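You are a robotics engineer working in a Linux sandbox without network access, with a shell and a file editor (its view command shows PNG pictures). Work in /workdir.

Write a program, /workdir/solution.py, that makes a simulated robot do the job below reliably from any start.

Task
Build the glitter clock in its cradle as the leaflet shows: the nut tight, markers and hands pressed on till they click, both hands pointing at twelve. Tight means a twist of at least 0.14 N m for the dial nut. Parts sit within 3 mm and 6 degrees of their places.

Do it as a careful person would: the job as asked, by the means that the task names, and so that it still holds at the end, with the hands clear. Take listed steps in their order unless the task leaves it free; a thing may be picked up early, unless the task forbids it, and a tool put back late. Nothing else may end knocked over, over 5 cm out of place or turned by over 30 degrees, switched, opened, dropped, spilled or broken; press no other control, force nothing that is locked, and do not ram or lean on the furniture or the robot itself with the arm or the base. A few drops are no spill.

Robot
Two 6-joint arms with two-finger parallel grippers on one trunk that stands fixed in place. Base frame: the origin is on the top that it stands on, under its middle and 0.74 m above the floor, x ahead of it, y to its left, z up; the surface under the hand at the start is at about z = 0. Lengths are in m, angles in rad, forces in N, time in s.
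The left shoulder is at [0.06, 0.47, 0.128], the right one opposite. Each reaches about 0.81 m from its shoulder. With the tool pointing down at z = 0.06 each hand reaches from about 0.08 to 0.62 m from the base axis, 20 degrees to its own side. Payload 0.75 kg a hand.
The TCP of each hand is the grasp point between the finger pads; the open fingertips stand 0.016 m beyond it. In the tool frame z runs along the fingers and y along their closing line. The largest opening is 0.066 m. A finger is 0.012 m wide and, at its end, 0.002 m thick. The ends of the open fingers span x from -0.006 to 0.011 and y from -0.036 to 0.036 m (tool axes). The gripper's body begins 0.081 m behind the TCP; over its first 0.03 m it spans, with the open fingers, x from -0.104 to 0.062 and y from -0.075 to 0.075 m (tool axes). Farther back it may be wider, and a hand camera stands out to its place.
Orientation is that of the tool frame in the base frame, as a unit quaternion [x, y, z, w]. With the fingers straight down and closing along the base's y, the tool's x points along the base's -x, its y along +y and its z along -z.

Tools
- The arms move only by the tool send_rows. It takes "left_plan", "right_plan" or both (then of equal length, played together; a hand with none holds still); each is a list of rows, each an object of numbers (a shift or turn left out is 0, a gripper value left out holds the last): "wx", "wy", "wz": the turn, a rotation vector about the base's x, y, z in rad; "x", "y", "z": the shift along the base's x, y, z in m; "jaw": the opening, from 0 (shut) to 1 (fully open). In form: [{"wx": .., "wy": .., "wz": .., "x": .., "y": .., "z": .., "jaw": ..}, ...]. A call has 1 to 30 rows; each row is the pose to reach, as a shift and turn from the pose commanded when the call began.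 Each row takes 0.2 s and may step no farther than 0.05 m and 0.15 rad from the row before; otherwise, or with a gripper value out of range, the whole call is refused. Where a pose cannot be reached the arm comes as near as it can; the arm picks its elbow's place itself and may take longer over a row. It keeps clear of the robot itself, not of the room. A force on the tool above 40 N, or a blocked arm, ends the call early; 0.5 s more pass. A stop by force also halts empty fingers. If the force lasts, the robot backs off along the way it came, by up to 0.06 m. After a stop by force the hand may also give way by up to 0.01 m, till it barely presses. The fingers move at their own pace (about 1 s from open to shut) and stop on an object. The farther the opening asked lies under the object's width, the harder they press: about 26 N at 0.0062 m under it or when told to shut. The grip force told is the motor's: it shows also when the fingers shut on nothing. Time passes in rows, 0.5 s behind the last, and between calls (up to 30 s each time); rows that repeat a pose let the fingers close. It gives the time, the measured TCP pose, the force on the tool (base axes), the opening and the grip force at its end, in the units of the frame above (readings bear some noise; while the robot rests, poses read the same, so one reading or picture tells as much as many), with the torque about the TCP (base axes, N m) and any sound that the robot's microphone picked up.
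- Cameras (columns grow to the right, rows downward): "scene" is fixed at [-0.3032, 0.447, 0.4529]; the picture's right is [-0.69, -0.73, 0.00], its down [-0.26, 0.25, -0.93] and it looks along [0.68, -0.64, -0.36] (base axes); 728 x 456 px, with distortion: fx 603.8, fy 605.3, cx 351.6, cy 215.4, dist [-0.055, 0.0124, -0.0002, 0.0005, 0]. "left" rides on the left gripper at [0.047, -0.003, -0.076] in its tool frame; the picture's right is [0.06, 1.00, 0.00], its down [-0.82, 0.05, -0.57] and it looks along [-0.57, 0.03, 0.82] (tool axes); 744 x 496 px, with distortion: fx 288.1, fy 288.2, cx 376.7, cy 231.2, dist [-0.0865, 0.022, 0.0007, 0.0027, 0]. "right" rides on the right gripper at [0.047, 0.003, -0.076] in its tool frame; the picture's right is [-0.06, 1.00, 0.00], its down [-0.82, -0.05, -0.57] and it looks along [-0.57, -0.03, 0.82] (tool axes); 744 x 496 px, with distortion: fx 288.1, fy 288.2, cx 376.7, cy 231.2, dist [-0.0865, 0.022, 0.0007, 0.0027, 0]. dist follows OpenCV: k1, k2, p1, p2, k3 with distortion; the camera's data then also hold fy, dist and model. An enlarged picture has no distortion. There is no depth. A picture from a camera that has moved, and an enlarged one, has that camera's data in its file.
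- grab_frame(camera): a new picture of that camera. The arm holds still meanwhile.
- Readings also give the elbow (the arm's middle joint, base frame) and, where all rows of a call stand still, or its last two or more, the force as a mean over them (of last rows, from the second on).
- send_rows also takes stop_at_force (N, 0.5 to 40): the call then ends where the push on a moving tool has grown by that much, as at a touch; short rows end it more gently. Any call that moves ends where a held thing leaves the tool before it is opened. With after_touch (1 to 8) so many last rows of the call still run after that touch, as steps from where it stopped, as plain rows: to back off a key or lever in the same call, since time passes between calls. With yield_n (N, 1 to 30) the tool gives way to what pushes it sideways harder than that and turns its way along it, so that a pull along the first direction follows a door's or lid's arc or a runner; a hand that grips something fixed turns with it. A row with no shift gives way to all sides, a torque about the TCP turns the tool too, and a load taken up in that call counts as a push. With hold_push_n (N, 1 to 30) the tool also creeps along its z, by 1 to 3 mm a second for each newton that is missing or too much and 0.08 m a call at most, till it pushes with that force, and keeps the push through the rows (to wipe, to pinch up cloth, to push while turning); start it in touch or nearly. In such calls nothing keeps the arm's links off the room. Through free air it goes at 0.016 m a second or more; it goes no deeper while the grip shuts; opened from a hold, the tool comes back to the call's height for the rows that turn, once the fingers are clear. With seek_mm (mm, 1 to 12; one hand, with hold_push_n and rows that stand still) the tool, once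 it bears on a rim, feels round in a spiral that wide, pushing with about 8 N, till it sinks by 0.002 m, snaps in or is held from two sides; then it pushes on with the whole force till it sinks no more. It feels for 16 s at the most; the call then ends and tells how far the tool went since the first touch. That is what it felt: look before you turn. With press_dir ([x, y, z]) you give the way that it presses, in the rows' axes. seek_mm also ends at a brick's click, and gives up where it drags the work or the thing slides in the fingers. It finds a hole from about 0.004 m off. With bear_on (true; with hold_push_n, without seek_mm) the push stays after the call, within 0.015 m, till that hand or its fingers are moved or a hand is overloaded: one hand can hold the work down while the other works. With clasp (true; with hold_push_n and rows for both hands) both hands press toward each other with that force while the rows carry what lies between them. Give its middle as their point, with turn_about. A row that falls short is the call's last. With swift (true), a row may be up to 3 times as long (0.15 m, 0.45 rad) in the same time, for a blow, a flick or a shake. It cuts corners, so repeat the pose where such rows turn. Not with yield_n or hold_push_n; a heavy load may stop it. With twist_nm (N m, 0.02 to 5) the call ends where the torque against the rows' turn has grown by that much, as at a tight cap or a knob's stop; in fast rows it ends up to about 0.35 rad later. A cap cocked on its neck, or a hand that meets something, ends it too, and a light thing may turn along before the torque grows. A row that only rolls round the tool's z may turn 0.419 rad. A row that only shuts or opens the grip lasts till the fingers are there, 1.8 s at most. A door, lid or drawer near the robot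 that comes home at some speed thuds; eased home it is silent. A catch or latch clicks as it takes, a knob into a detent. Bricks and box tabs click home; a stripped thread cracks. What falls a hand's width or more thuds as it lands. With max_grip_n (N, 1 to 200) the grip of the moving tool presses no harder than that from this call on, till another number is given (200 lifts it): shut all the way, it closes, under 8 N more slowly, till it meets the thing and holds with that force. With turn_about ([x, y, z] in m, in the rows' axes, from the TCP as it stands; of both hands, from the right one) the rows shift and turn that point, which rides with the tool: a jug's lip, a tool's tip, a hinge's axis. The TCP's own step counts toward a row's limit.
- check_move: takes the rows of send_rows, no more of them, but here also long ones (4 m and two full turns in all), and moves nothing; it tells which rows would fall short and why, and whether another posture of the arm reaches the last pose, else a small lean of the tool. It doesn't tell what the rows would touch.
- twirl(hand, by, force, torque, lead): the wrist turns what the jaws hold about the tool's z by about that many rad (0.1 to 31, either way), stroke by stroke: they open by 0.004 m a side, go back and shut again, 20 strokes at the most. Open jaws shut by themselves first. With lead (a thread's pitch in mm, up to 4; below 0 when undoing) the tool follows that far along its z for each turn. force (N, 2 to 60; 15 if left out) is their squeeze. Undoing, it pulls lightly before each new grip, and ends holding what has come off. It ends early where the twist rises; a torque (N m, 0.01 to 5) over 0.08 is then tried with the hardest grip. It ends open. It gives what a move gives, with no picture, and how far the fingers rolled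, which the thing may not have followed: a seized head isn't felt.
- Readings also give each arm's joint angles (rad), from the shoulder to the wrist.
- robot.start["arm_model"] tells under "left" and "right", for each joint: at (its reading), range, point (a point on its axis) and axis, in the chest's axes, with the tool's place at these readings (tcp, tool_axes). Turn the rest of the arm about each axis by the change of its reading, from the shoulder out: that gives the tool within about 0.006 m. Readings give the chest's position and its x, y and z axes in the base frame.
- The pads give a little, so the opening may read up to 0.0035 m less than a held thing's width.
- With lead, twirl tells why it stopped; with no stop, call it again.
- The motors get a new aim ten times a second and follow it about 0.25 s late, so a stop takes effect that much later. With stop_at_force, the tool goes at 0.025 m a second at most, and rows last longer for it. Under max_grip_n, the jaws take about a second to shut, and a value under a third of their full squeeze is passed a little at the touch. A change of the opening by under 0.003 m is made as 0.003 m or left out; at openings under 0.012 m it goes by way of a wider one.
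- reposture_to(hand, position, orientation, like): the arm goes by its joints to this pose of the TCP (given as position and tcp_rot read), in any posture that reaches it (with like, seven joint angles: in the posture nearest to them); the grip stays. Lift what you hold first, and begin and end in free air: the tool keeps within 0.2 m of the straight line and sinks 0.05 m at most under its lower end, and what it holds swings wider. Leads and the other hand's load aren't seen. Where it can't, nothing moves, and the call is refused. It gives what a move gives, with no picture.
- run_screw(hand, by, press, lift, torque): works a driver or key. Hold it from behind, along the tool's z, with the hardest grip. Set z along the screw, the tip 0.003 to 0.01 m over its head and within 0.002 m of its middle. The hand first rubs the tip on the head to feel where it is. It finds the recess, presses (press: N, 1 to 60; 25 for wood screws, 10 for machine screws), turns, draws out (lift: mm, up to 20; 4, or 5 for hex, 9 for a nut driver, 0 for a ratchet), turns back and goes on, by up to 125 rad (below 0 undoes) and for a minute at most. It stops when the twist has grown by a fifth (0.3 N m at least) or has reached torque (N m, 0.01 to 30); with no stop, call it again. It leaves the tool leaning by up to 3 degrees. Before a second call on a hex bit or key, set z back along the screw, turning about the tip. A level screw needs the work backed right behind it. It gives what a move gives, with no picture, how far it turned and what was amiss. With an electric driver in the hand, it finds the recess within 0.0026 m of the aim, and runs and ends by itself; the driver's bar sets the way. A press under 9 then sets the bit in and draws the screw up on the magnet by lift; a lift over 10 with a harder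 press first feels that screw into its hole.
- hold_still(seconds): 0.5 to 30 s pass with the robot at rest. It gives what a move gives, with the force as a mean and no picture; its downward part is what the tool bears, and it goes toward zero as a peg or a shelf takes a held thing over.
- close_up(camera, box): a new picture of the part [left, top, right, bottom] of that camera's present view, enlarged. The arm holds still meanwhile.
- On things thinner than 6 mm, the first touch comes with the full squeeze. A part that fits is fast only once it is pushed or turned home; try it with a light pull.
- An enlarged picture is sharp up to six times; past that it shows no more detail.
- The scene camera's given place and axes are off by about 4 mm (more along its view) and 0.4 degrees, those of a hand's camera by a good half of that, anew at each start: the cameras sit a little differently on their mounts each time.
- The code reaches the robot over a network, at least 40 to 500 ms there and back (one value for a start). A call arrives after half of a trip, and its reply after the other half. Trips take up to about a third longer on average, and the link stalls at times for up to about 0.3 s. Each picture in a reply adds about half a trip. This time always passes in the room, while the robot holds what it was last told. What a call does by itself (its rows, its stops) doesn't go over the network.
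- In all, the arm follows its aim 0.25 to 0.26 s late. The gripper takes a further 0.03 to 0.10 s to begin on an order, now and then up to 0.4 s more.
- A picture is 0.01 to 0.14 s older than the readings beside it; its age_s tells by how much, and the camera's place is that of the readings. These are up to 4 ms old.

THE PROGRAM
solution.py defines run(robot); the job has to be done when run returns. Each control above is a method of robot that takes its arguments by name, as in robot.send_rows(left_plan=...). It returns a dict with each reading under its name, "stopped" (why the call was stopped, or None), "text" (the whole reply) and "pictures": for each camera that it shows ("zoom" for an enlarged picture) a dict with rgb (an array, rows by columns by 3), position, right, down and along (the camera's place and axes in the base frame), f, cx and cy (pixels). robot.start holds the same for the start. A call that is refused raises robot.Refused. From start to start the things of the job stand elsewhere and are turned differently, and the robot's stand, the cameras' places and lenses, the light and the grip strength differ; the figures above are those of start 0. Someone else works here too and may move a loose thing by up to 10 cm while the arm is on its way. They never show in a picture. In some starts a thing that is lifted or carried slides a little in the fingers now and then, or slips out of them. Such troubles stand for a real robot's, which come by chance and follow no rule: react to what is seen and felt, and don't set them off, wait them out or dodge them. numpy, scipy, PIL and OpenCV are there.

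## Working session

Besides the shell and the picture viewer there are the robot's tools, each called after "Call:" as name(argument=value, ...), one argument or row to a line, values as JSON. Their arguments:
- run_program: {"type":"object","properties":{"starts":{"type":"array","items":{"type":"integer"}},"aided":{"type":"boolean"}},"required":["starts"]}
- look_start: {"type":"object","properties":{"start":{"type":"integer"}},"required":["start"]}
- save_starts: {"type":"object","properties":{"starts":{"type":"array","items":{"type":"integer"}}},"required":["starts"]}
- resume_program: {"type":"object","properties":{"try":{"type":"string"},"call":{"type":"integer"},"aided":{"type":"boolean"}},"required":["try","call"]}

Start 0 reads:
t: 0.0
left_position: [0.2903, 0.0053, 0.2178]
left_tcp_rot: [0.0, 1.0, 0.007, -0.003]
left_ft_force: [0.1, -1.9, 0.8]
left_torque: [0.01, -0.03, -0.04]
left_width: 0.0661
left_grip_force: 0.0
left_joint angles: [1.112, 0.698, 0.0, 0.541, 0.0, 1.918, 1.11]
left_elbow: [0.1661, 0.2569, 0.32]
right_position: [0.2664, -0.2331, 0.3359]
right_tcp_rot: [-0.001, 1.0, -0.003, -0.002]
right_ft_force: [-0.9, -0.2, 1.2]
right_torque: [-0.04, -0.01, 0.0]
right_width: 0.0661
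right_grip_force: 0.0
right_joint angles: [0.855, -0.084, 0.0, 1.302, -0.002, 1.932, 0.852]
right_elbow: [0.0829, -0.4441, 0.4319]
chest position: [0.0001, -0.0, 0.1279]
chest axes: [[1.0, 0.0004, 0.0], [-0.0004, 1.0, 0.0], [0.0, 0.0, 1.0]]
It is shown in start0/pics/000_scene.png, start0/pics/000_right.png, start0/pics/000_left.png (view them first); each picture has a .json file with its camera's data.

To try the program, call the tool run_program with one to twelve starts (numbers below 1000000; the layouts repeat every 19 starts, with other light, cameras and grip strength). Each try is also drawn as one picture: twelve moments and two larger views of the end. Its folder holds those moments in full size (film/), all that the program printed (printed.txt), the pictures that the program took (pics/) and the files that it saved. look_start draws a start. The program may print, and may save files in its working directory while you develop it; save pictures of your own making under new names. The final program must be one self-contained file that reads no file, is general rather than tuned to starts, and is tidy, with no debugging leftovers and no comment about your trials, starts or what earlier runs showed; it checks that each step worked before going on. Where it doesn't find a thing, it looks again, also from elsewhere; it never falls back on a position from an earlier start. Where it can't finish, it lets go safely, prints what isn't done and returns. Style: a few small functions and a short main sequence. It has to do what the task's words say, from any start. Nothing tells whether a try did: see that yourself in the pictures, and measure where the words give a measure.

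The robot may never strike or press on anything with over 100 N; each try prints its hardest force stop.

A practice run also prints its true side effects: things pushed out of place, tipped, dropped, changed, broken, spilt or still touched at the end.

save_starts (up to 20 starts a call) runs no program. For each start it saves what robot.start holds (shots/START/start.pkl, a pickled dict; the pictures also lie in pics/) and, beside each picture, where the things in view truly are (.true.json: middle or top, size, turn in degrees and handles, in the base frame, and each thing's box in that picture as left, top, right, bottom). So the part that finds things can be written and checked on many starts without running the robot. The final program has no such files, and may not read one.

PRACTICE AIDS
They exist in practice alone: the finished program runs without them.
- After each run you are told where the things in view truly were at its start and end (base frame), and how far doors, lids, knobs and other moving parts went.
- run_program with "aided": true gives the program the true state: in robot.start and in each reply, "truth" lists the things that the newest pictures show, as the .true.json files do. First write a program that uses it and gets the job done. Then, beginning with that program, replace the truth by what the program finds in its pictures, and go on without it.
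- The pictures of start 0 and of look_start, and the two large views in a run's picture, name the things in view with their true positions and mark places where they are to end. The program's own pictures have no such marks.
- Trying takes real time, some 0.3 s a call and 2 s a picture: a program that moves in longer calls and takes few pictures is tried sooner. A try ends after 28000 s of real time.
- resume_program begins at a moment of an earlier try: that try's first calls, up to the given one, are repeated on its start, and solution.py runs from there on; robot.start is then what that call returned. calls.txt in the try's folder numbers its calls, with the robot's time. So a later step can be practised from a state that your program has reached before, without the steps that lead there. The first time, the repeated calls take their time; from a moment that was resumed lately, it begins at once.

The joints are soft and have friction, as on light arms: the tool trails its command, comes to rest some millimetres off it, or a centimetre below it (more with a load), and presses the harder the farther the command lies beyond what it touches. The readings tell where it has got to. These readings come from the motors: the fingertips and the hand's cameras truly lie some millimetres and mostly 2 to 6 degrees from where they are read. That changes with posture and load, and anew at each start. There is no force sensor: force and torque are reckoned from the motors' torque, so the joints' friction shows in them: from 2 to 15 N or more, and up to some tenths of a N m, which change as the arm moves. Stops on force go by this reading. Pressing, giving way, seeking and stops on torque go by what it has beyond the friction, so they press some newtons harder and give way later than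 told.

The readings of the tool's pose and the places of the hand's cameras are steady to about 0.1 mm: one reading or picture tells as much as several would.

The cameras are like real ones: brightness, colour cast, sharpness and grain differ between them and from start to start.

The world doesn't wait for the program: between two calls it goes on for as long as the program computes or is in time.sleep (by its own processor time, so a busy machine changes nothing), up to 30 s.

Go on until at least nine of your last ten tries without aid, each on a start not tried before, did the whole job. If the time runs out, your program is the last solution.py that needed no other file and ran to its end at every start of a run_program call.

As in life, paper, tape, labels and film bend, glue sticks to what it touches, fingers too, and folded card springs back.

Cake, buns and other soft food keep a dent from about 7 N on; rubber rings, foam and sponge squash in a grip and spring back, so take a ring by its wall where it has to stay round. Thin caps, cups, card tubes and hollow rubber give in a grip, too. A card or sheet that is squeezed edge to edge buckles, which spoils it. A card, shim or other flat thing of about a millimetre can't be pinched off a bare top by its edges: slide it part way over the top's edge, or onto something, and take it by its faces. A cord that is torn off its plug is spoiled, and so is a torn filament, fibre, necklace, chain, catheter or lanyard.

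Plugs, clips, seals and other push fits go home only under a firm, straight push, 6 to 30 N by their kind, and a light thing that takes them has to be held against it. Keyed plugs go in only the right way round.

```bash
cd /workdir; ls -laR . | head -50; cat start0/pics/*.json; nproc; python3 -c "import cv2, scipy, numpy; print(cv2.__version__, scipy.__version__, numpy.__version__)"
```

```text
.:
total 16
drwxr-xr-x  4 agent agent 4096 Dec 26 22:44 .
drwxr-xr-x 22 root  root  4096 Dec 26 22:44 ..
drwxr-xr-x  2 agent agent 4096 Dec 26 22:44 pics
drwxr-xr-x  3 agent agent 4096 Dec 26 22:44 start0

./pics:
total 8
drwxr-xr-x 2 agent agent 4096 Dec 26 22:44 .
drwxr-xr-x 4 agent agent 4096 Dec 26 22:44 ..

./start0:
total 12
drwxr-xr-x 3 agent agent 4096 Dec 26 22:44 .
drwxr-xr-x 4 agent agent 4096 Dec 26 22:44 ..
drwxr-xr-x 2 agent agent 4096 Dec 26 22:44 pics

./start0/pics:
total 1540
drwxr-xr-x 2 agent agent   4096 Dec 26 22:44 .
drwxr-xr-x 3 agent agent   4096 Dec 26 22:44 ..
-rw-r--r-- 1 agent agent    273 Jan  1  1970 000_left.json
-rw-r--r-- 1 agent agent 566129 Jan  1  1970 000_left.png
-rw-r--r-- 1 agent agent    274 Jan  1  1970 000_right.json
-rw-r--r-- 1 agent agent 449016 Jan  1  1970 000_right.png
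-rw-r--r-- 1 agent agent    276 Jan  1  1970 000_scene.json
-rw-r--r-- 1 agent agent 534217 Jan  1  1970 000_scene.png
{"position": [0.2451, 0.0012, 0.294], "right": [-0.0615, 0.998, 0.0154], "down": [0.8203, 0.0418, 0.5704], "along": [0.5687, 0.0477, -0.8212], "f": 288.1, "cx": 376.7, "cy": 231.2, "fy": 288.2, "dist": [-0.0865, 0.022, 0.0007, 0.0027, 0], "model": "radial", "age_s": 0.036}{"position": [0.2198, -0.2302, 0.4119], "right": [0.056, 0.9984, -0.0062], "down": [0.819, -0.0423, 0.5722], "along": [0.571, -0.037, -0.8201], "f": 288.1, "cx": 376.7, "cy": 231.2, "fy": 288.2, "dist": [-0.0865, 0.022, 0.0007, 0.0027, 0], "model": "radial", "age_s": 0.039}{"position": [-0.3032, 0.447, 0.4529], "right": [-0.6879, -0.7258, 0.0], "down": [-0.264, 0.2502, -0.9315], "along": [0.6761, -0.6408, -0.3637], "f": 603.8, "cx": 351.6, "cy": 215.4, "fy": 605.3, "dist": [-0.055, 0.0124, -0.0002, 0.0005, 0], "model": "radial", "age_s": 0.096}2
4.12.0 1.16.1 2.3.5
```

View /workdir/start0/pics/000_scene.png

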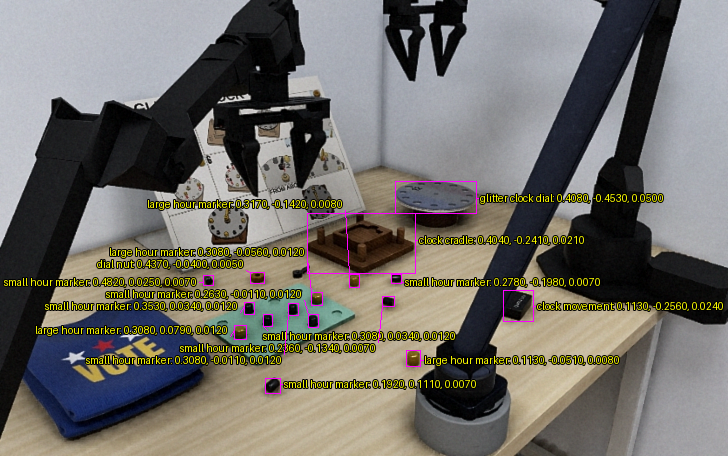

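View /workdir/start0/pics/000_right.png

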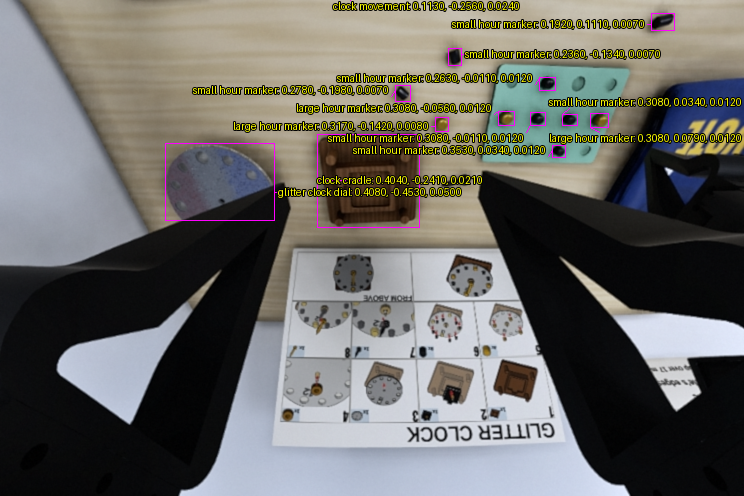

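View /workdir/start0/pics/000_left.png

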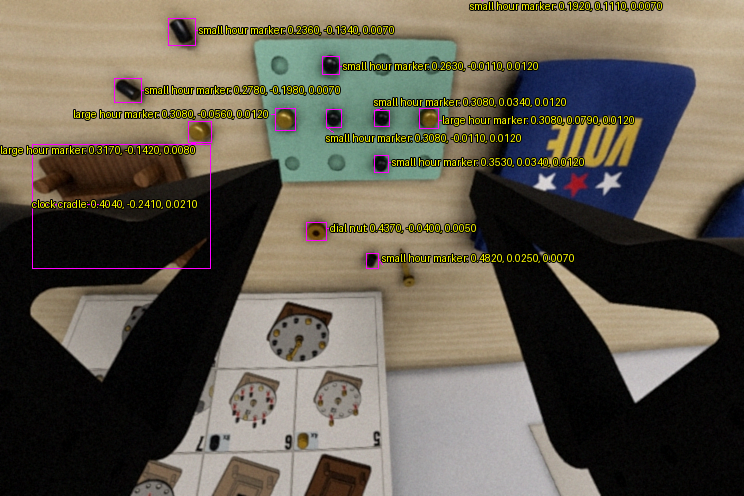

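Call:
save_starts(
  starts=[0,1,2,3,4,5,6,7,8,9,10,11,12,13,14,15,16,17,18],
)

```text
shots/0: start.pkl, pics/000_scene.true.json, pics/000_right.true.json, pics/000_left.true.json
shots/1: start.pkl, pics/000_scene.true.json, pics/000_right.true.json, pics/000_left.true.json
shots/2: start.pkl, pics/000_scene.true.json, pics/000_right.true.json, pics/000_left.true.json
shots/3: start.pkl, pics/000_scene.true.json, pics/000_right.true.json, pics/000_left.true.json
shots/4: start.pkl, pics/000_scene.true.json, pics/000_right.true.json, pics/000_left.true.json
shots/5: start.pkl, pics/000_scene.true.json, pics/000_right.true.json, pics/000_left.true.json
shots/6: start.pkl, pics/000_scene.true.json, pics/000_right.true.json, pics/000_left.true.json
shots/7: start.pkl, pics/000_scene.true.json, pics/000_right.true.json, pics/000_left.true.json
shots/8: start.pkl, pics/000_scene.true.json, pics/000_right.true.json, pics/000_left.true.json
shots/9: start.pkl, pics/000_scene.true.json, pics/000_right.true.json, pics/000_left.true.json
shots/10: start.pkl, pics/000_scene.true.json, pics/000_right.true.json, pics/000_left.true.json
shots/11: start.pkl, pics/000_scene.true.json, pics/000_right.true.json, pics/000_left.true.json
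shots/12: start.pkl, pics/000_scene.true.json, pics/000_right.true.json, pics/000_left.true.json
shots/13: start.pkl, pics/000_scene.true.json, pics/000_right.true.json, pics/000_left.true.json
shots/14: start.pkl, pics/000_scene.true.json, pics/000_right.true.json, pics/000_left.true.json
shots/15: start.pkl, pics/000_scene.true.json, pics/000_right.true.json, pics/000_left.true.json
shots/16: start.pkl, pics/000_scene.true.json, pics/000_right.true.json, pics/000_left.true.json
shots/17: start.pkl, pics/000_scene.true.json, pics/000_right.true.json, pics/000_left.true.json
shots/18: start.pkl, pics/000_scene.true.json, pics/000_right.true.json, pics/000_left.true.json
```

Call:
look_start(
  start=1,
)

```text
t: 0.0
left_position: [0.3507, 0.0516, 0.2181]
left_tcp_rot: [0.0, 1.0, 0.006, -0.004]
left_ft_force: [-1.3, 0.6, -1.2]
left_torque: [-0.06, -0.01, 0.01]
left_width: 0.0661
left_grip_force: 0.1
left_joint angles: [0.963, 0.625, 0.0, 0.67, 0.0, 1.861, 0.962]
left_elbow: [0.1879, 0.2861, 0.3361]
right_position: [0.3126, -0.2784, 0.3003]
right_tcp_rot: [-0.001, 1.0, -0.003, -0.003]
right_ft_force: [0.2, 0.6, -0.2]
right_torque: [-0.04, 0.03, 0.03]
right_width: 0.0661
right_grip_force: 0.0
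right_joint angles: [0.649, -0.11, 0.0, 1.454, 0.0, 1.806, 0.646]
right_elbow: [0.081, -0.454, 0.433]
chest position: [0.0, 0.0001, 0.1279]
chest axes: [[1.0, 0.0004, 0.0], [-0.0004, 1.0, 0.0], [0.0, 0.0, 1.0]]
pictures: runs/002_start1/pics/000_scene.png, runs/002_start1/pics/000_right.png, runs/002_start1/pics/000_left.png
```

```bash
cd /workdir; ls -R shots/0; for c in scene right left; do echo $c; python3 -c "
import json
d=json.load(open('shots/0/pics/000_$c.true.json'))
print(type(d))
for x in (d if isinstance(d,list) else d.items()): print(x)
"; done; python3 -c "
import pickle
d=pickle.load(open('shots/0/start.pkl','rb'))
for k,v in d.items():
    if k!='pictures': print(k, v)
print({k:{a:(b if a!='rgb' else b.shape) for a,b in v.items()} for k,v in d['pictures'].items()})
"
```

```text
shots/0:
pics
start.pkl

shots/0/pics:
000_left.json
000_left.png
000_left.true.json
000_right.json
000_right.png
000_right.true.json
000_scene.json
000_scene.png
000_scene.true.json
scene
<class 'dict'>
('time_s', 0.0)
('things', [{'name': 'clock cradle', 'centre': [0.404, -0.241, 0.021], 'size': [0.14, 0.14, 0.042], 'yaw': -178.0, 'tilt': 0, 'foot_top_z': [0.0, 0.042], 'box': [307, 213, 415, 273]}, {'name': 'clock movement', 'centre': [0.113, -0.256, 0.024], 'size': [0.056, 0.066, 0.048], 'yaw': -76.0, 'tilt': 0, 'foot_top_z': [0.0, 0.049], 'box': [503, 290, 533, 321]}, {'name': 'glitter clock dial', 'centre': [0.408, -0.453, 0.05], 'size': [0.16, 0.16, 0.01], 'yaw': -84.0, 'tilt': 0, 'foot_top_z': [0.045, 0.055], 'box': [395, 181, 476, 213]}, {'name': 'dial nut', 'centre': [0.437, -0.04, 0.005], 'size': [0.022, 0.022, 0.009], 'yaw': -122.0, 'tilt': 0, 'foot_top_z': [0.0, 0.009], 'box': [250, 272, 264, 283]}, {'name': 'small hour marker', 'centre': [0.192, 0.111, 0.007], 'size':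 [0.013, 0.013, 0.016], 'yaw': 105.0, 'tilt': 90, 'foot_top_z': [0.0, 0.013], 'box': [265, 378, 280, 393]}, {'name': 'small hour marker', 'centre': [0.308, 0.034, 0.012], 'size': [0.013, 0.013, 0.016], 'yaw': -90.0, 'tilt': 0, 'foot_top_z': [0.004, 0.02], 'box': [263, 314, 272, 326]}, {'name': 'large hour marker', 'centre': [0.308, 0.079, 0.012], 'size': [0.016, 0.016, 0.016], 'yaw': -90.0, 'tilt': 0, 'foot_top_z': [0.004, 0.02], 'box': [234, 325, 246, 339]}, {'name': 'small hour marker', 'centre': [0.353, 0.034, 0.012], 'size': [0.013, 0.013, 0.016], 'yaw': -90.0, 'tilt': 0, 'foot_top_z': [0.004, 0.02], 'box': [244, 302, 254, 314]}, {'name': 'small hour marker', 'centre': [0.263, -0.011, 0.012], 'size': [0.013, 0.013, 0.016], 'yaw': -90.0, 'tilt': 0, 'foot_top_z': [0.004, 0.02], 'box': [308, 314, 318, 327]}, {'name': 'large hour marker', 'centre': [0.308, -0.056, 0.012], 'size': [0.016, 0.016, 0.016], 'yaw': -90.0, 'tilt': 0, 'foot_top_z': [0.004, 0.02], 'box': [311, 292, 322, 305]}, {'name': 'small hour marker', 'centre': [0.236, -0.134, 0.007], 'size': [0.013, 0.013, 0.016], 'yaw': 20.0, 'tilt': 90, 'foot_top_z': [0.0, 0.013], 'box': [382, 296, 394, 306]}, {'name': 'small hour marker', 'centre': [0.308, -0.011, 0.012], 'size': [0.013, 0.013, 0.016], 'yaw': -90.0, 'tilt': 0, 'foot_top_z': [0.004, 0.02], 'box': [288, 303, 298, 315]}, {'name': 'large hour marker', 'centre': [0.317, -0.142, 0.008], 'size': [0.016, 0.016, 0.016], 'yaw': 90.0, 'tilt': 0, 'foot_top_z': [0.0, 0.016], 'box': [349, 274, 359, 287]}, {'name': 'small hour marker', 'centre': [0.482, 0.025, 0.007], 'size': [0.013, 0.013, 0.016], 'yaw': -17.0, 'tilt': 90, 'foot_top_z': [0.0, 0.013], 'box': [203, 275, 213, 285]}, {'name': 'small hour marker', 'centre': [0.278, -0.198, 0.007], 'size': [0.013, 0.013, 0.016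], 'yaw': -131.0, 'tilt': 90, 'foot_top_z': [0.0, 0.013], 'box': [391, 274, 401, 283]}, {'name': 'large hour marker', 'centre': [0.113, -0.051, 0.008], 'size': [0.016, 0.016, 0.016], 'yaw': 40.0, 'tilt': 0, 'foot_top_z': [0.0, 0.016], 'box': [406, 350, 420, 366]}])
right
<class 'dict'>
('time_s', 0.0)
('things', [{'name': 'clock cradle', 'centre': [0.404, -0.241, 0.021], 'size': [0.14, 0.14, 0.042], 'yaw': -178.0, 'tilt': 0, 'foot_top_z': [0.0, 0.042], 'box': [317, 134, 419, 227]}, {'name': 'clock movement', 'centre': [0.113, -0.256, 0.024], 'size': [0.056, 0.066, 0.048], 'yaw': -76.0, 'tilt': 0, 'foot_top_z': [0.0, 0.049], 'box': [333, -40, 368, -32]}, {'name': 'glitter clock dial', 'centre': [0.408, -0.453, 0.05], 'size': [0.16, 0.16, 0.01], 'yaw': -84.0, 'tilt': 0, 'foot_top_z': [0.045, 0.055], 'box': [165, 143, 274, 220]}, {'name': 'dial nut', 'centre': [0.437, -0.04, 0.005], 'size': [0.022, 0.022, 0.009], 'yaw': -122.0, 'tilt': 0, 'foot_top_z': [0.0, 0.009]}, {'name': 'small hour marker', 'centre': [0.192, 0.111, 0.007], 'size': [0.013, 0.013, 0.016], 'yaw': 105.0, 'tilt': 90, 'foot_top_z': [0.0, 0.013], 'box': [651, 13, 674, 30]}, {'name': 'small hour marker', 'centre': [0.308, 0.034, 0.012], 'size': [0.013, 0.013, 0.016], 'yaw': -90.0, 'tilt': 0, 'foot_top_z': [0.004, 0.02], 'box': [562, 114, 577, 125]}, {'name': 'large hour marker', 'centre': [0.308, 0.079, 0.012], 'size': [0.016, 0.016, 0.016], 'yaw': -90.0, 'tilt': 0, 'foot_top_z': [0.004, 0.02], 'box': [590, 113, 608, 127]}, {'name': 'small hour marker', 'centre': [0.353, 0.034, 0.012], 'size': [0.013, 0.013, 0.016], 'yaw': -90.0, 'tilt': 0, 'foot_top_z': [0.004, 0.02], 'box': [552, 145, 565, 157]}, {'name': 'small hour marker', 'centre': [0.263, -0.011, 0.012], 'size': [0.013, 0.013, 0.016], 'yaw': -90.0, 'tilt':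 0, 'foot_top_z': [0.004, 0.02], 'box': [539, 77, 555, 90]}, {'name': 'large hour marker', 'centre': [0.308, -0.056, 0.012], 'size': [0.016, 0.016, 0.016], 'yaw': -90.0, 'tilt': 0, 'foot_top_z': [0.004, 0.02], 'box': [498, 111, 514, 125]}, {'name': 'small hour marker', 'centre': [0.236, -0.134, 0.007], 'size': [0.013, 0.013, 0.016], 'yaw': 20.0, 'tilt': 90, 'foot_top_z': [0.0, 0.013], 'box': [448, 48, 461, 65]}, {'name': 'small hour marker', 'centre': [0.308, -0.011, 0.012], 'size': [0.013, 0.013, 0.016], 'yaw': -90.0, 'tilt': 0, 'foot_top_z': [0.004, 0.02], 'box': [530, 112, 545, 125]}, {'name': 'large hour marker', 'centre': [0.317, -0.142, 0.008], 'size': [0.016, 0.016, 0.016], 'yaw': 90.0, 'tilt': 0, 'foot_top_z': [0.0, 0.016], 'box': [435, 117, 448, 131]}, {'name': 'small hour marker', 'centre': [0.482, 0.025, 0.007], 'size': [0.013, 0.013, 0.016], 'yaw': -17.0, 'tilt': 90, 'foot_top_z': [0.0, 0.013]}, {'name': 'small hour marker', 'centre': [0.278, -0.198, 0.007], 'size': [0.013, 0.013, 0.016], 'yaw': -131.0, 'tilt': 90, 'foot_top_z': [0.0, 0.013], 'box': [395, 85, 410, 101]}, {'name': 'large hour marker', 'centre': [0.113, -0.051, 0.008], 'size': [0.016, 0.016, 0.016], 'yaw': 40.0, 'tilt': 0, 'foot_top_z': [0.0, 0.016]}])
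left
<class 'dict'>
('time_s', 0.0)
('things', [{'name': 'clock cradle', 'centre': [0.404, -0.241, 0.021], 'size': [0.14, 0.14, 0.042], 'yaw': -178.0, 'tilt': 0, 'foot_top_z': [0.0, 0.042], 'box': [32, 144, 210, 268]}, {'name': 'clock movement', 'centre': [0.113, -0.256, 0.024], 'size': [0.056, 0.066, 0.048], 'yaw': -76.0, 'tilt': 0, 'foot_top_z': [0.0, 0.049]}, {'name': 'glitter clock dial', 'centre': [0.408, -0.453, 0.05], 'size': [0.16, 0.16, 0.01], 'yaw': -84.0, 'tilt': 0, 'foot_top_z': [0.045, 0.055]}, {'name': 'dial nut', 'centre': [0.437, -0.04, 0.005], 'size': [0.022, 0.022, 0.009], 'yaw': -122.0, 'tilt': 0, 'foot_top_z': [0.0, 0.009], 'box': [306, 222, 326, 240]}, {'name': 'small hour marker', 'centre': [0.192, 0.111, 0.007], 'size': [0.013, 0.013, 0.016], 'yaw': 105.0, 'tilt': 90, 'foot_top_z': [0.0, 0.013], 'box': [470, -39, 494, -18]}, {'name': 'small hour marker', 'centre': [0.308, 0.034, 0.012], 'size': [0.013, 0.013, 0.016], 'yaw': -90.0, 'tilt': 0, 'foot_top_z': [0.004, 0.02], 'box': [374, 110, 389, 126]}, {'name': 'large hour marker', 'centre': [0.308, 0.079, 0.012], 'size': [0.016, 0.016, 0.016], 'yaw': -90.0, 'tilt': 0, 'foot_top_z': [0.004, 0.02], 'box': [419, 108, 438, 128]}, {'name': 'small hour marker', 'centre': [0.353, 0.034, 0.012], 'size': [0.013, 0.013, 0.016], 'yaw': -90.0, 'tilt': 0, 'foot_top_z': [0.004, 0.02], 'box': [374, 155, 388, 172]}, {'name': 'small hour marker', 'centre': [0.263, -0.011, 0.012], 'size': [0.013, 0.013, 0.016], 'yaw': -90.0, 'tilt': 0, 'foot_top_z': [0.004, 0.02], 'box': [322, 56, 339, 74]}, {'name': 'large hour marker', 'centre': [0.308, -0.056, 0.012], 'size': [0.016, 0.016, 0.016], 'yaw': -90.0, 'tilt': 0, 'foot_top_z': [0.004, 0.02], 'box': [275, 108, 295, 130]}, {'name': 'small hour marker', 'centre': [0.236, -0.134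, 0.007], 'size': [0.013, 0.013, 0.016], 'yaw': 20.0, 'tilt': 90, 'foot_top_z': [0.0, 0.013], 'box': [168, 18, 195, 45]}, {'name': 'small hour marker', 'centre': [0.308, -0.011, 0.012], 'size': [0.013, 0.013, 0.016], 'yaw': -90.0, 'tilt': 0, 'foot_top_z': [0.004, 0.02], 'box': [326, 109, 341, 127]}, {'name': 'large hour marker', 'centre': [0.317, -0.142, 0.008], 'size': [0.016, 0.016, 0.016], 'yaw': 90.0, 'tilt': 0, 'foot_top_z': [0.0, 0.016], 'box': [188, 121, 211, 142]}, {'name': 'small hour marker', 'centre': [0.482, 0.025, 0.007], 'size': [0.013, 0.013, 0.016], 'yaw': -17.0, 'tilt': 90, 'foot_top_z': [0.0, 0.013], 'box': [366, 253, 378, 268]}, {'name': 'small hour marker', 'centre': [0.278, -0.198, 0.007], 'size': [0.013, 0.013, 0.016], 'yaw': -131.0, 'tilt': 90, 'foot_top_z': [0.0, 0.013], 'box': [114, 78, 141, 102]}, {'name': 'large hour marker', 'centre': [0.113, -0.051, 0.008], 'size': [0.016, 0.016, 0.016], 'yaw': 40.0, 'tilt': 0, 'foot_top_z': [0.0, 0.016]}])
stopped None
text t: 0.0
left_position: [0.2903, 0.0053, 0.2178]
left_tcp_rot: [0.0, 1.0, 0.007, -0.003]
left_ft_force: [0.1, -1.9, 0.8]
left_torque: [0.01, -0.03, -0.04]
left_width: 0.0661
left_grip_force: 0.0
left_joint angles: [1.112, 0.698, 0.0, 0.541, 0.0, 1.918, 1.11]
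left_elbow: [0.1661, 0.2569, 0.32]
right_position: [0.2664, -0.2331, 0.3359]
right_tcp_rot: [-0.001, 1.0, -0.003, -0.002]
right_ft_force: [-0.9, -0.2, 1.2]
right_torque: [-0.04, -0.01, 0.0]
right_width: 0.0661
right_grip_force: 0.0
right_joint angles: [0.855, -0.084, 0.0, 1.302, -0.002, 1.932, 0.852]
right_elbow: [0.0829, -0.4441, 0.4319]
chest position: [0.0001, -0.0, 0.1279]
chest axes: [[1.0, 0.0004, 0.0], [-0.0004, 1.0, 0.0], [0.0, 0.0, 1.0]]
t 0.0
left_position [0.2903, 0.0053, 0.2178]
left_tcp_rot [0.0, 1.0, 0.007, -0.003]
left_ft_force [0.1, -1.9, 0.8]
left_torque [0.01, -0.03, -0.04]
left_width 0.0661
left_grip_force 0.0
left_joint angles [1.112, 0.698, 0.0, 0.541, 0.0, 1.918, 1.11]
left_elbow [0.1661, 0.2569, 0.32]
right_position [0.2664, -0.2331, 0.3359]
right_tcp_rot [-0.001, 1.0, -0.003, -0.002]
right_ft_force [-0.9, -0.2, 1.2]
right_torque [-0.04, -0.01, 0.0]
right_width 0.0661
right_grip_force 0.0
right_joint angles [0.855, -0.084, 0.0, 1.302, -0.002, 1.932, 0.852]
right_elbow [0.0829, -0.4441, 0.4319]
chest position [0.0001, -0.0, 0.1279]
chest axes [[1.0, 0.0004, 0.0], [-0.0004, 1.0, 0.0], [0.0, 0.0, 1.0]]
arm_model {'left': {'at': [1.11108, 0.69726, 0.0, 0.54158, -0.00017, 1.91829, 1.11003], 'range': [[-3.05433, 3.05433], [-1.81514, 1.22173], [0.0, 0.0], [0.03491, 3.10669], [-3.05433, 3.05433], [-1.8326, 2.19911], [-3.05433, 3.05433]], 'point': [[0.06, 0.47, -0.048], [0.06, 0.47, 0.0], [0.06, 0.47, 0.0], [0.1657, 0.2564, 0.1918], [0.2496, 0.087, 0.2569], [0.2915, 0.0022, 0.2895], [0.2908, 0.0037, 0.1848]], 'axis': [[0.0, 0.0, -1.0], [0.8962, 0.4436, 0.0], [0.0, 0.0, 0.0], [0.8962, 0.4436, 0.0], [-0.4194, 0.8473, -0.3258], [0.8962, 0.4437, 0.0002], [0.0068, -0.0141, 0.9999]], 'slides': [False, False, False, False, False, False, False], 'tcp': [0.2903, 0.0051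, 0.0898], 'tool_axes': [[-1.0, 0.0003, 0.006], [0.0004, 0.9999, 0.0141], [-0.006, 0.0141, -0.9999]]}, 'right': {'at': [0.85486, -0.08395, 0.0, 1.30202, -0.00122, 1.93156, 0.85172], 'range': [[-3.05433, 3.05433], [-1.81514, 1.22173], [0.0, 0.0], [0.03491, 3.10669], [-3.05433, 3.05433], [-1.8326, 2.19911], [-3.05433, 3.05433]], 'point': [[0.06, -0.47, -0.048], [0.06, -0.47, 0.0], [0.06, -0.47, 0.0], [0.0824, -0.4442, 0.304], [0.2056, -0.3026, 0.3731], [0.2672, -0.2318, 0.4076], [0.2667, -0.2325, 0.3029]], 'axis': [[0.0, 0.0, 1.0], [-0.7545, 0.6563, 0.0], [0.0, 0.0, 0.0], [-0.7545, 0.6563, 0.0], [0.6159, 0.708, 0.3455], [-0.7542, 0.6566, -0.0011], [-0.0045, -0.0068, -1.0]], 'slides': [False, False, False, False, False, False, False], 'tcp': [0.2664, -0.2332, 0.2079], 'tool_axes': [[-1.0, -0.0019, 0.0037], [-0.0019, 1.0, -0.0068], [-0.0037, -0.0068, -1.0]]}}
{'scene': {'position': array([-0.3032,  0.447 ,  0.4529]), 'right': array([-0.6879, -0.7258,  0.    ]), 'down': array([-0.264 ,  0.2502, -0.9315]), 'along': array([ 0.6761, -0.6408, -0.3637]), 'f': 603.8, 'cx': 351.6, 'cy': 215.4, 'fy': 605.3, 'dist': array([-0.055 ,  0.0124, -0.0002,  0.0005,  0.    ]), 'model': 'radial', 'age_s': 0.096, 'rgb': (456, 728, 3)}, 'right': {'position': array([ 0.2198, -0.2302,  0.4119]), 'right': array([ 0.056 ,  0.9984, -0.0062]), 'down': array([ 0.819 , -0.0423,  0.5722]), 'along': array([ 0.571 , -0.037 , -0.8201]), 'f': 288.1, 'cx': 376.7, 'cy': 231.2, 'fy': 288.2, 'dist': array([-0.0865,  0.022 ,  0.0007,  0.0027,  0.    ]), 'model': 'radial', 'age_s': 0.039, 'rgb': (496, 744, 3)}, 'left': {'position': array([0.2451, 0.0012, 0.294 ]), 'right': array([-0.0615,  0.998 ,  0.0154]), 'down': array([0.8203, 0.0418, 0.5704]), 'along': array([ 0.5687,  0.0477, -0.8212]), 'f': 288.1, 'cx': 376.7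, 'cy': 231.2, 'fy': 288.2, 'dist': array([-0.0865,  0.022 ,  0.0007,  0.0027,  0.    ]), 'model': 'radial', 'age_s': 0.036, 'rgb': (496, 744, 3)}}
```

View /workdir/runs/002_start1/pics/000_scene.png

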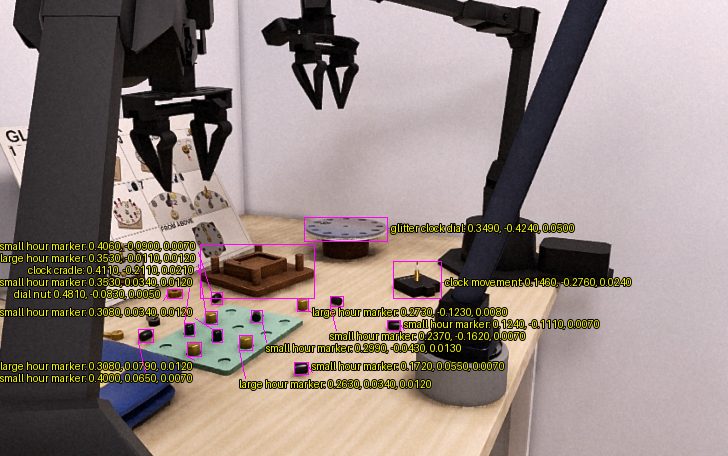

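View /workdir/runs/002_start1/pics/000_right.png

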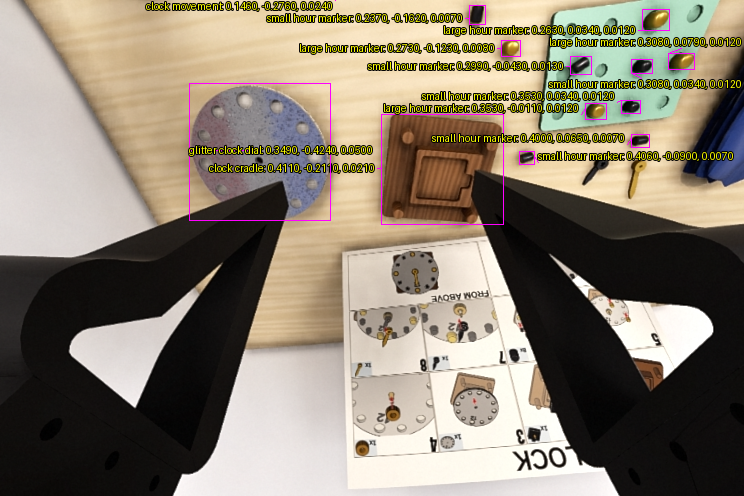

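```bash
cd /workdir; cat > /tmp/sum.py <<'E'
import json,pickle
for s in range(19):
    d=pickle.load(open(f'shots/{s}/start.pkl','rb'))
    print('== start',s, d['left_position'], d['right_position'], d['chest position'])
    seen={}
    for c in ['scene','left','right']:
        j=json.load(open(f'shots/{s}/pics/000_{c}.true.json'))
        for k in j:
            if k not in('time_s','things'): print(k,j[k])
        for t in j['things']:
            seen[(t['name'],tuple(t['centre']))]=t
    for k in sorted(seen):
        t=seen[k]
        print('  ',t['name'],t['centre'],t['size'],'yaw',t['yaw'],'tilt',t['tilt'],t['foot_top_z'],{a:b for a,b in t.items() if a not in('name','centre','size','yaw','tilt','foot_top_z','box')} or '')
E
python3 /tmp/sum.py > /tmp/sum.txt; grep -v marker /tmp/sum.txt | cut -c1-150
```

```text
== start 0 [0.2903, 0.0053, 0.2178] [0.2664, -0.2331, 0.3359] [0.0001, -0.0, 0.1279]
   clock cradle [0.404, -0.241, 0.021] [0.14, 0.14, 0.042] yaw -178.0 tilt 0 [0.0, 0.042] 
   clock movement [0.113, -0.256, 0.024] [0.056, 0.066, 0.048] yaw -76.0 tilt 0 [0.0, 0.049] 
   dial nut [0.437, -0.04, 0.005] [0.022, 0.022, 0.009] yaw -122.0 tilt 0 [0.0, 0.009] 
   glitter clock dial [0.408, -0.453, 0.05] [0.16, 0.16, 0.01] yaw -84.0 tilt 0 [0.045, 0.055] 
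== start 1 [0.3507, 0.0516, 0.2181] [0.3126, -0.2784, 0.3003] [0.0, 0.0001, 0.1279]
   clock cradle [0.411, -0.211, 0.021] [0.14, 0.14, 0.042] yaw -12.0 tilt 0 [0.0, 0.042] 
   clock movement [0.146, -0.276, 0.024] [0.056, 0.066, 0.048] yaw 57.0 tilt 0 [0.0, 0.049] 
   dial nut [0.481, -0.083, 0.005] [0.022, 0.022, 0.009] yaw 160.0 tilt 0 [0.0, 0.009] 
   glitter clock dial [0.349, -0.424, 0.05] [0.16, 0.16, 0.01] yaw -95.0 tilt 0 [0.045, 0.055] 
== start 2 [0.2894, 0.0183, 0.218] [0.2861, -0.3425, 0.2691] [-0.0002, -0.0, 0.1281]
   clock cradle [0.303, -0.224, 0.021] [0.14, 0.14, 0.042] yaw 167.0 tilt 0 [0.0, 0.042] 
   clock movement [0.104, -0.326, 0.024] [0.056, 0.066, 0.048] yaw 115.0 tilt 0 [0.0, 0.049] 
   dial nut [0.39, -0.088, 0.005] [0.022, 0.022, 0.009] yaw -15.0 tilt 0 [0.0, 0.009] 
   glitter clock dial [0.257, -0.463, 0.05] [0.16, 0.16, 0.01] yaw -79.0 tilt 0 [0.045, 0.055] 
== start 3 [0.3505, 0.0518, 0.2175] [0.3271, -0.2604, 0.2722] [-0.0002, 0.0, 0.128]
   clock cradle [0.318, -0.244, 0.021] [0.14, 0.14, 0.042] yaw -90.0 tilt 0 [0.0, 0.042] 
   clock movement [0.063, -0.315, 0.024] [0.056, 0.066, 0.048] yaw -67.0 tilt 0 [0.0, 0.049] 
   dial nut [0.447, -0.2, 0.005] [0.022, 0.022, 0.009] yaw -179.0 tilt 0 [0.0, 0.009] 
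   glitter clock dial [0.263, -0.446, 0.05] [0.16, 0.16, 0.01] yaw -98.0 tilt 0 [0.045, 0.055] 
== start 4 [0.2896, 0.0172, 0.2178] [0.2925, -0.1999, 0.3046] [0.0001, -0.0001, 0.1278]
   clock cradle [0.379, -0.234, 0.021] [0.14, 0.14, 0.042] yaw -104.0 tilt 0 [0.0, 0.042] 
   clock movement [0.198, -0.255, 0.024] [0.056, 0.066, 0.048] yaw -63.0 tilt 0 [0.0, 0.049] 
   dial nut [0.456, -0.083, 0.005] [0.022, 0.022, 0.009] yaw -92.0 tilt 0 [0.0, 0.009] 
   glitter clock dial [0.42, -0.422, 0.05] [0.16, 0.16, 0.01] yaw -85.0 tilt 0 [0.045, 0.055] 
== start 5 [0.3486, 0.0634, 0.2178] [0.3436, -0.2389, 0.2419] [0.0002, -0.0001, 0.1278]
   clock cradle [0.368, -0.194, 0.021] [0.14, 0.14, 0.042] yaw -90.0 tilt 0 [0.0, 0.042] 
   clock movement [0.225, -0.426, 0.024] [0.056, 0.066, 0.048] yaw -25.0 tilt 0 [0.0, 0.049] 
   dial nut [0.497, -0.039, 0.005] [0.022, 0.022, 0.009] yaw -17.0 tilt 0 [0.0, 0.009] 
   glitter clock dial [0.4, -0.463, 0.05] [0.16, 0.16, 0.01] yaw -69.0 tilt 0 [0.045, 0.055] 
== start 6 [0.3469, 0.0716, 0.2172] [0.3129, -0.2779, 0.3162] [-0.0, 0.0003, 0.1281]
   clock cradle [0.268, -0.194, 0.021] [0.14, 0.14, 0.042] yaw -90.0 tilt 0 [0.0, 0.042] 
   clock movement [0.171, -0.347, 0.024] [0.056, 0.066, 0.048] yaw -84.0 tilt 0 [0.0, 0.049] 
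   dial nut [0.376, -0.106, 0.005] [0.022, 0.022, 0.009] yaw 87.0 tilt 0 [0.0, 0.009] 
   glitter clock dial [0.332, -0.414, 0.05] [0.16, 0.16, 0.01] yaw -89.0 tilt 0 [0.045, 0.055] 
== start 7 [0.2898, 0.0111, 0.2171] [0.3326, -0.2538, 0.2619] [0.0001, 0.0001, 0.1282]
   clock cradle [0.368, -0.194, 0.021] [0.14, 0.14, 0.042] yaw -90.0 tilt 0 [0.0, 0.042] 
   clock movement [0.196, -0.216, 0.024] [0.056, 0.066, 0.048] yaw 93.0 tilt 0 [0.0, 0.049] 
   dial nut [0.481, -0.098, 0.005] [0.022, 0.022, 0.009] yaw 26.0 tilt 0 [0.0, 0.009] 
   glitter clock dial [0.323, -0.382, 0.05] [0.16, 0.16, 0.01] yaw -93.0 tilt 0 [0.045, 0.055] 
== start 8 [0.3478, 0.0699, 0.2414] [0.3935, -0.2676, 0.2203] [0.0002, -0.0, 0.1281]
   clock cradle [0.401, -0.193, 0.021] [0.14, 0.14, 0.042] yaw -159.0 tilt 0 [0.0, 0.042] 
   clock movement [0.25, -0.206, 0.024] [0.056, 0.066, 0.048] yaw -105.0 tilt 0 [0.0, 0.049] 
   dial nut [0.422, -0.066, 0.005] [0.022, 0.022, 0.009] yaw 115.0 tilt 0 [0.0, 0.009] 
   glitter clock dial [0.351, -0.458, 0.05] [0.16, 0.16, 0.01] yaw -106.0 tilt 0 [0.045, 0.055] 
== start 9 [0.3473, 0.0716, 0.2179] [0.3172, -0.1579, 0.2411] [0.0001, 0.0, 0.128]
   clock cradle [0.406, -0.217, 0.021] [0.14, 0.14, 0.042] yaw 64.0 tilt 0 [0.0, 0.042] 
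   clock movement [0.24, -0.389, 0.024] [0.056, 0.066, 0.048] yaw 173.0 tilt 0 [0.0, 0.049] 
   dial nut [0.455, -0.046, 0.005] [0.022, 0.022, 0.009] yaw 125.0 tilt 0 [0.0, 0.009] 
   glitter clock dial [0.388, -0.481, 0.05] [0.16, 0.16, 0.01] yaw -83.0 tilt 0 [0.045, 0.055] 
== start 10 [0.3487, 0.0624, 0.2184] [0.3092, -0.2821, 0.2766] [-0.0, -0.0001, 0.128]
   clock cradle [0.334, -0.226, 0.021] [0.14, 0.14, 0.042] yaw -78.0 tilt 0 [0.0, 0.042] 
   clock movement [0.13, -0.27, 0.024] [0.056, 0.066, 0.048] yaw 152.0 tilt 0 [0.0, 0.049] 
   dial nut [0.37, -0.06, 0.005] [0.022, 0.022, 0.009] yaw 30.0 tilt 0 [0.0, 0.009] 
   glitter clock dial [0.293, -0.423, 0.05] [0.16, 0.16, 0.01] yaw -95.0 tilt 0 [0.045, 0.055] 
== start 11 [0.3459, 0.0748, 0.2181] [0.3066, -0.1768, 0.2446] [-0.0002, 0.0002, 0.128]
   clock cradle [0.368, -0.194, 0.021] [0.14, 0.14, 0.042] yaw -90.0 tilt 0 [0.0, 0.042] 
   clock movement [0.207, -0.298, 0.024] [0.056, 0.066, 0.048] yaw 171.0 tilt 0 [0.0, 0.049] 
   dial nut [0.419, -0.083, 0.005] [0.022, 0.022, 0.009] yaw -99.0 tilt 0 [0.0, 0.009] 
   glitter clock dial [0.389, -0.426, 0.05] [0.16, 0.16, 0.01] yaw -95.0 tilt 0 [0.045, 0.055] 
== start 12 [0.3955, 0.47, 0.2042] [0.2732, -0.424, 0.3303] [-0.0, 0.0, 0.1281]
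   clock cradle [0.396, -0.348, 0.021] [0.14, 0.14, 0.042] yaw -127.0 tilt 0 [0.0, 0.042] 
   clock movement [0.22, -0.295, 0.024] [0.056, 0.066, 0.048] yaw 81.0 tilt 0 [0.0, 0.049] 
   dial nut [0.467, -0.178, 0.005] [0.022, 0.022, 0.009] yaw 59.0 tilt 0 [0.0, 0.009] 
   glitter clock dial [0.297, -0.554, 0.05] [0.16, 0.16, 0.01] yaw -103.0 tilt 0 [0.045, 0.055] 
== start 13 [0.2864, 0.0462, 0.2698] [0.3963, -0.4708, 0.266] [-0.0001, -0.0001, 0.128]
   clock cradle [0.268, -0.194, 0.021] [0.14, 0.14, 0.042] yaw -90.0 tilt 0 [0.0, 0.042] 
   clock movement [0.115, -0.241, 0.024] [0.056, 0.066, 0.048] yaw 35.0 tilt 0 [0.0, 0.049] 
   dial nut [0.371, -0.069, 0.005] [0.022, 0.022, 0.009] yaw -77.0 tilt 0 [0.0, 0.009] 
   glitter clock dial [0.247, -0.398, 0.05] [0.16, 0.16, 0.01] yaw -92.0 tilt 0 [0.045, 0.055] 
== start 14 [0.2851, 0.057, 0.2649] [0.2929, -0.1999, 0.307] [0.0, 0.0001, 0.1281]
   clock cradle [0.405, -0.228, 0.021] [0.14, 0.14, 0.042] yaw 170.0 tilt 0 [0.0, 0.042] 
   clock movement [0.155, -0.202, 0.024] [0.056, 0.066, 0.048] yaw 121.0 tilt 0 [0.0, 0.049] 
   dial nut [0.44, -0.068, 0.005] [0.022, 0.022, 0.009] yaw 3.0 tilt 0 [0.0, 0.009] 
   glitter clock dial [0.39, -0.436, 0.05] [0.16, 0.16, 0.01] yaw -84.0 tilt 0 [0.045, 0.055] 
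== start 15 [0.3526, 0.0362, 0.2181] [0.4455, -0.3628, 0.2202] [-0.0001, 0.0, 0.1281]
   clock cradle [0.364, -0.244, 0.021] [0.14, 0.14, 0.042] yaw -17.0 tilt 0 [0.0, 0.042] 
   clock movement [0.216, -0.194, 0.024] [0.056, 0.066, 0.048] yaw -63.0 tilt 0 [0.0, 0.049] 
   dial nut [0.488, -0.137, 0.005] [0.022, 0.022, 0.009] yaw 138.0 tilt 0 [0.0, 0.009] 
   glitter clock dial [0.329, -0.451, 0.05] [0.16, 0.16, 0.01] yaw -108.0 tilt 0 [0.045, 0.055] 
== start 16 [0.3481, 0.0676, 0.2179] [0.3527, -0.2249, 0.2201] [0.0001, 0.0003, 0.1281]
   clock cradle [0.325, -0.262, 0.021] [0.14, 0.14, 0.042] yaw -55.0 tilt 0 [0.0, 0.042] 
   clock movement [0.175, -0.306, 0.024] [0.056, 0.066, 0.048] yaw -94.0 tilt 0 [0.0, 0.049] 
   dial nut [0.365, -0.014, 0.005] [0.022, 0.022, 0.009] yaw -66.0 tilt 0 [0.0, 0.009] 
   glitter clock dial [0.266, -0.469, 0.05] [0.16, 0.16, 0.01] yaw -107.0 tilt 0 [0.045, 0.055] 
== start 17 [0.3512, 0.0489, 0.2178] [0.2779, -0.2192, 0.3078] [0.0, 0.0002, 0.1283]
   clock cradle [0.363, -0.255, 0.021] [0.14, 0.14, 0.042] yaw 81.0 tilt 0 [0.0, 0.042] 
   clock movement [0.197, -0.252, 0.024] [0.056, 0.066, 0.048] yaw 146.0 tilt 0 [0.0, 0.049] 
   dial nut [0.475, -0.161, 0.005] [0.022, 0.022, 0.009] yaw -117.0 tilt 0 [0.0, 0.009] 
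   glitter clock dial [0.386, -0.477, 0.05] [0.16, 0.16, 0.01] yaw -117.0 tilt 0 [0.045, 0.055] 
== start 18 [0.3456, 0.0764, 0.2186] [0.3457, -0.2356, 0.2206] [-0.0001, 0.0001, 0.1282]
   clock cradle [0.39, -0.257, 0.021] [0.14, 0.14, 0.042] yaw -74.0 tilt 0 [0.0, 0.042] 
   clock movement [0.156, -0.353, 0.024] [0.056, 0.066, 0.048] yaw 97.0 tilt 0 [0.0, 0.049] 
   dial nut [0.467, -0.129, 0.005] [0.022, 0.022, 0.009] yaw -136.0 tilt 0 [0.0, 0.009] 
   glitter clock dial [0.43, -0.447, 0.05] [0.16, 0.16, 0.01] yaw -81.0 tilt 0 [0.045, 0.055] 
```

```bash
cd /workdir; cat > /tmp/mont.py <<'E'
import pickle,numpy as np,cv2
ims=[pickle.load(open(f'shots/{s}/start.pkl','rb'))['pictures'] for s in range(19)]
for part,rng in enumerate([range(0,9),range(9,18)]):
    for c in ['scene','right']:
        a=[cv2.resize(ims[s][c]['rgb'],None,fx=0.85,fy=0.85,interpolation=cv2.INTER_AREA) for s in rng]
        m=np.vstack([np.hstack(a[i*3:i*3+3]) for i in range(3)])
        cv2.imwrite(f'/tmp/m_{c}{part}.png',m[:,:,::-1])
E
python3 /tmp/mont.py
```

```text
(no output)
```

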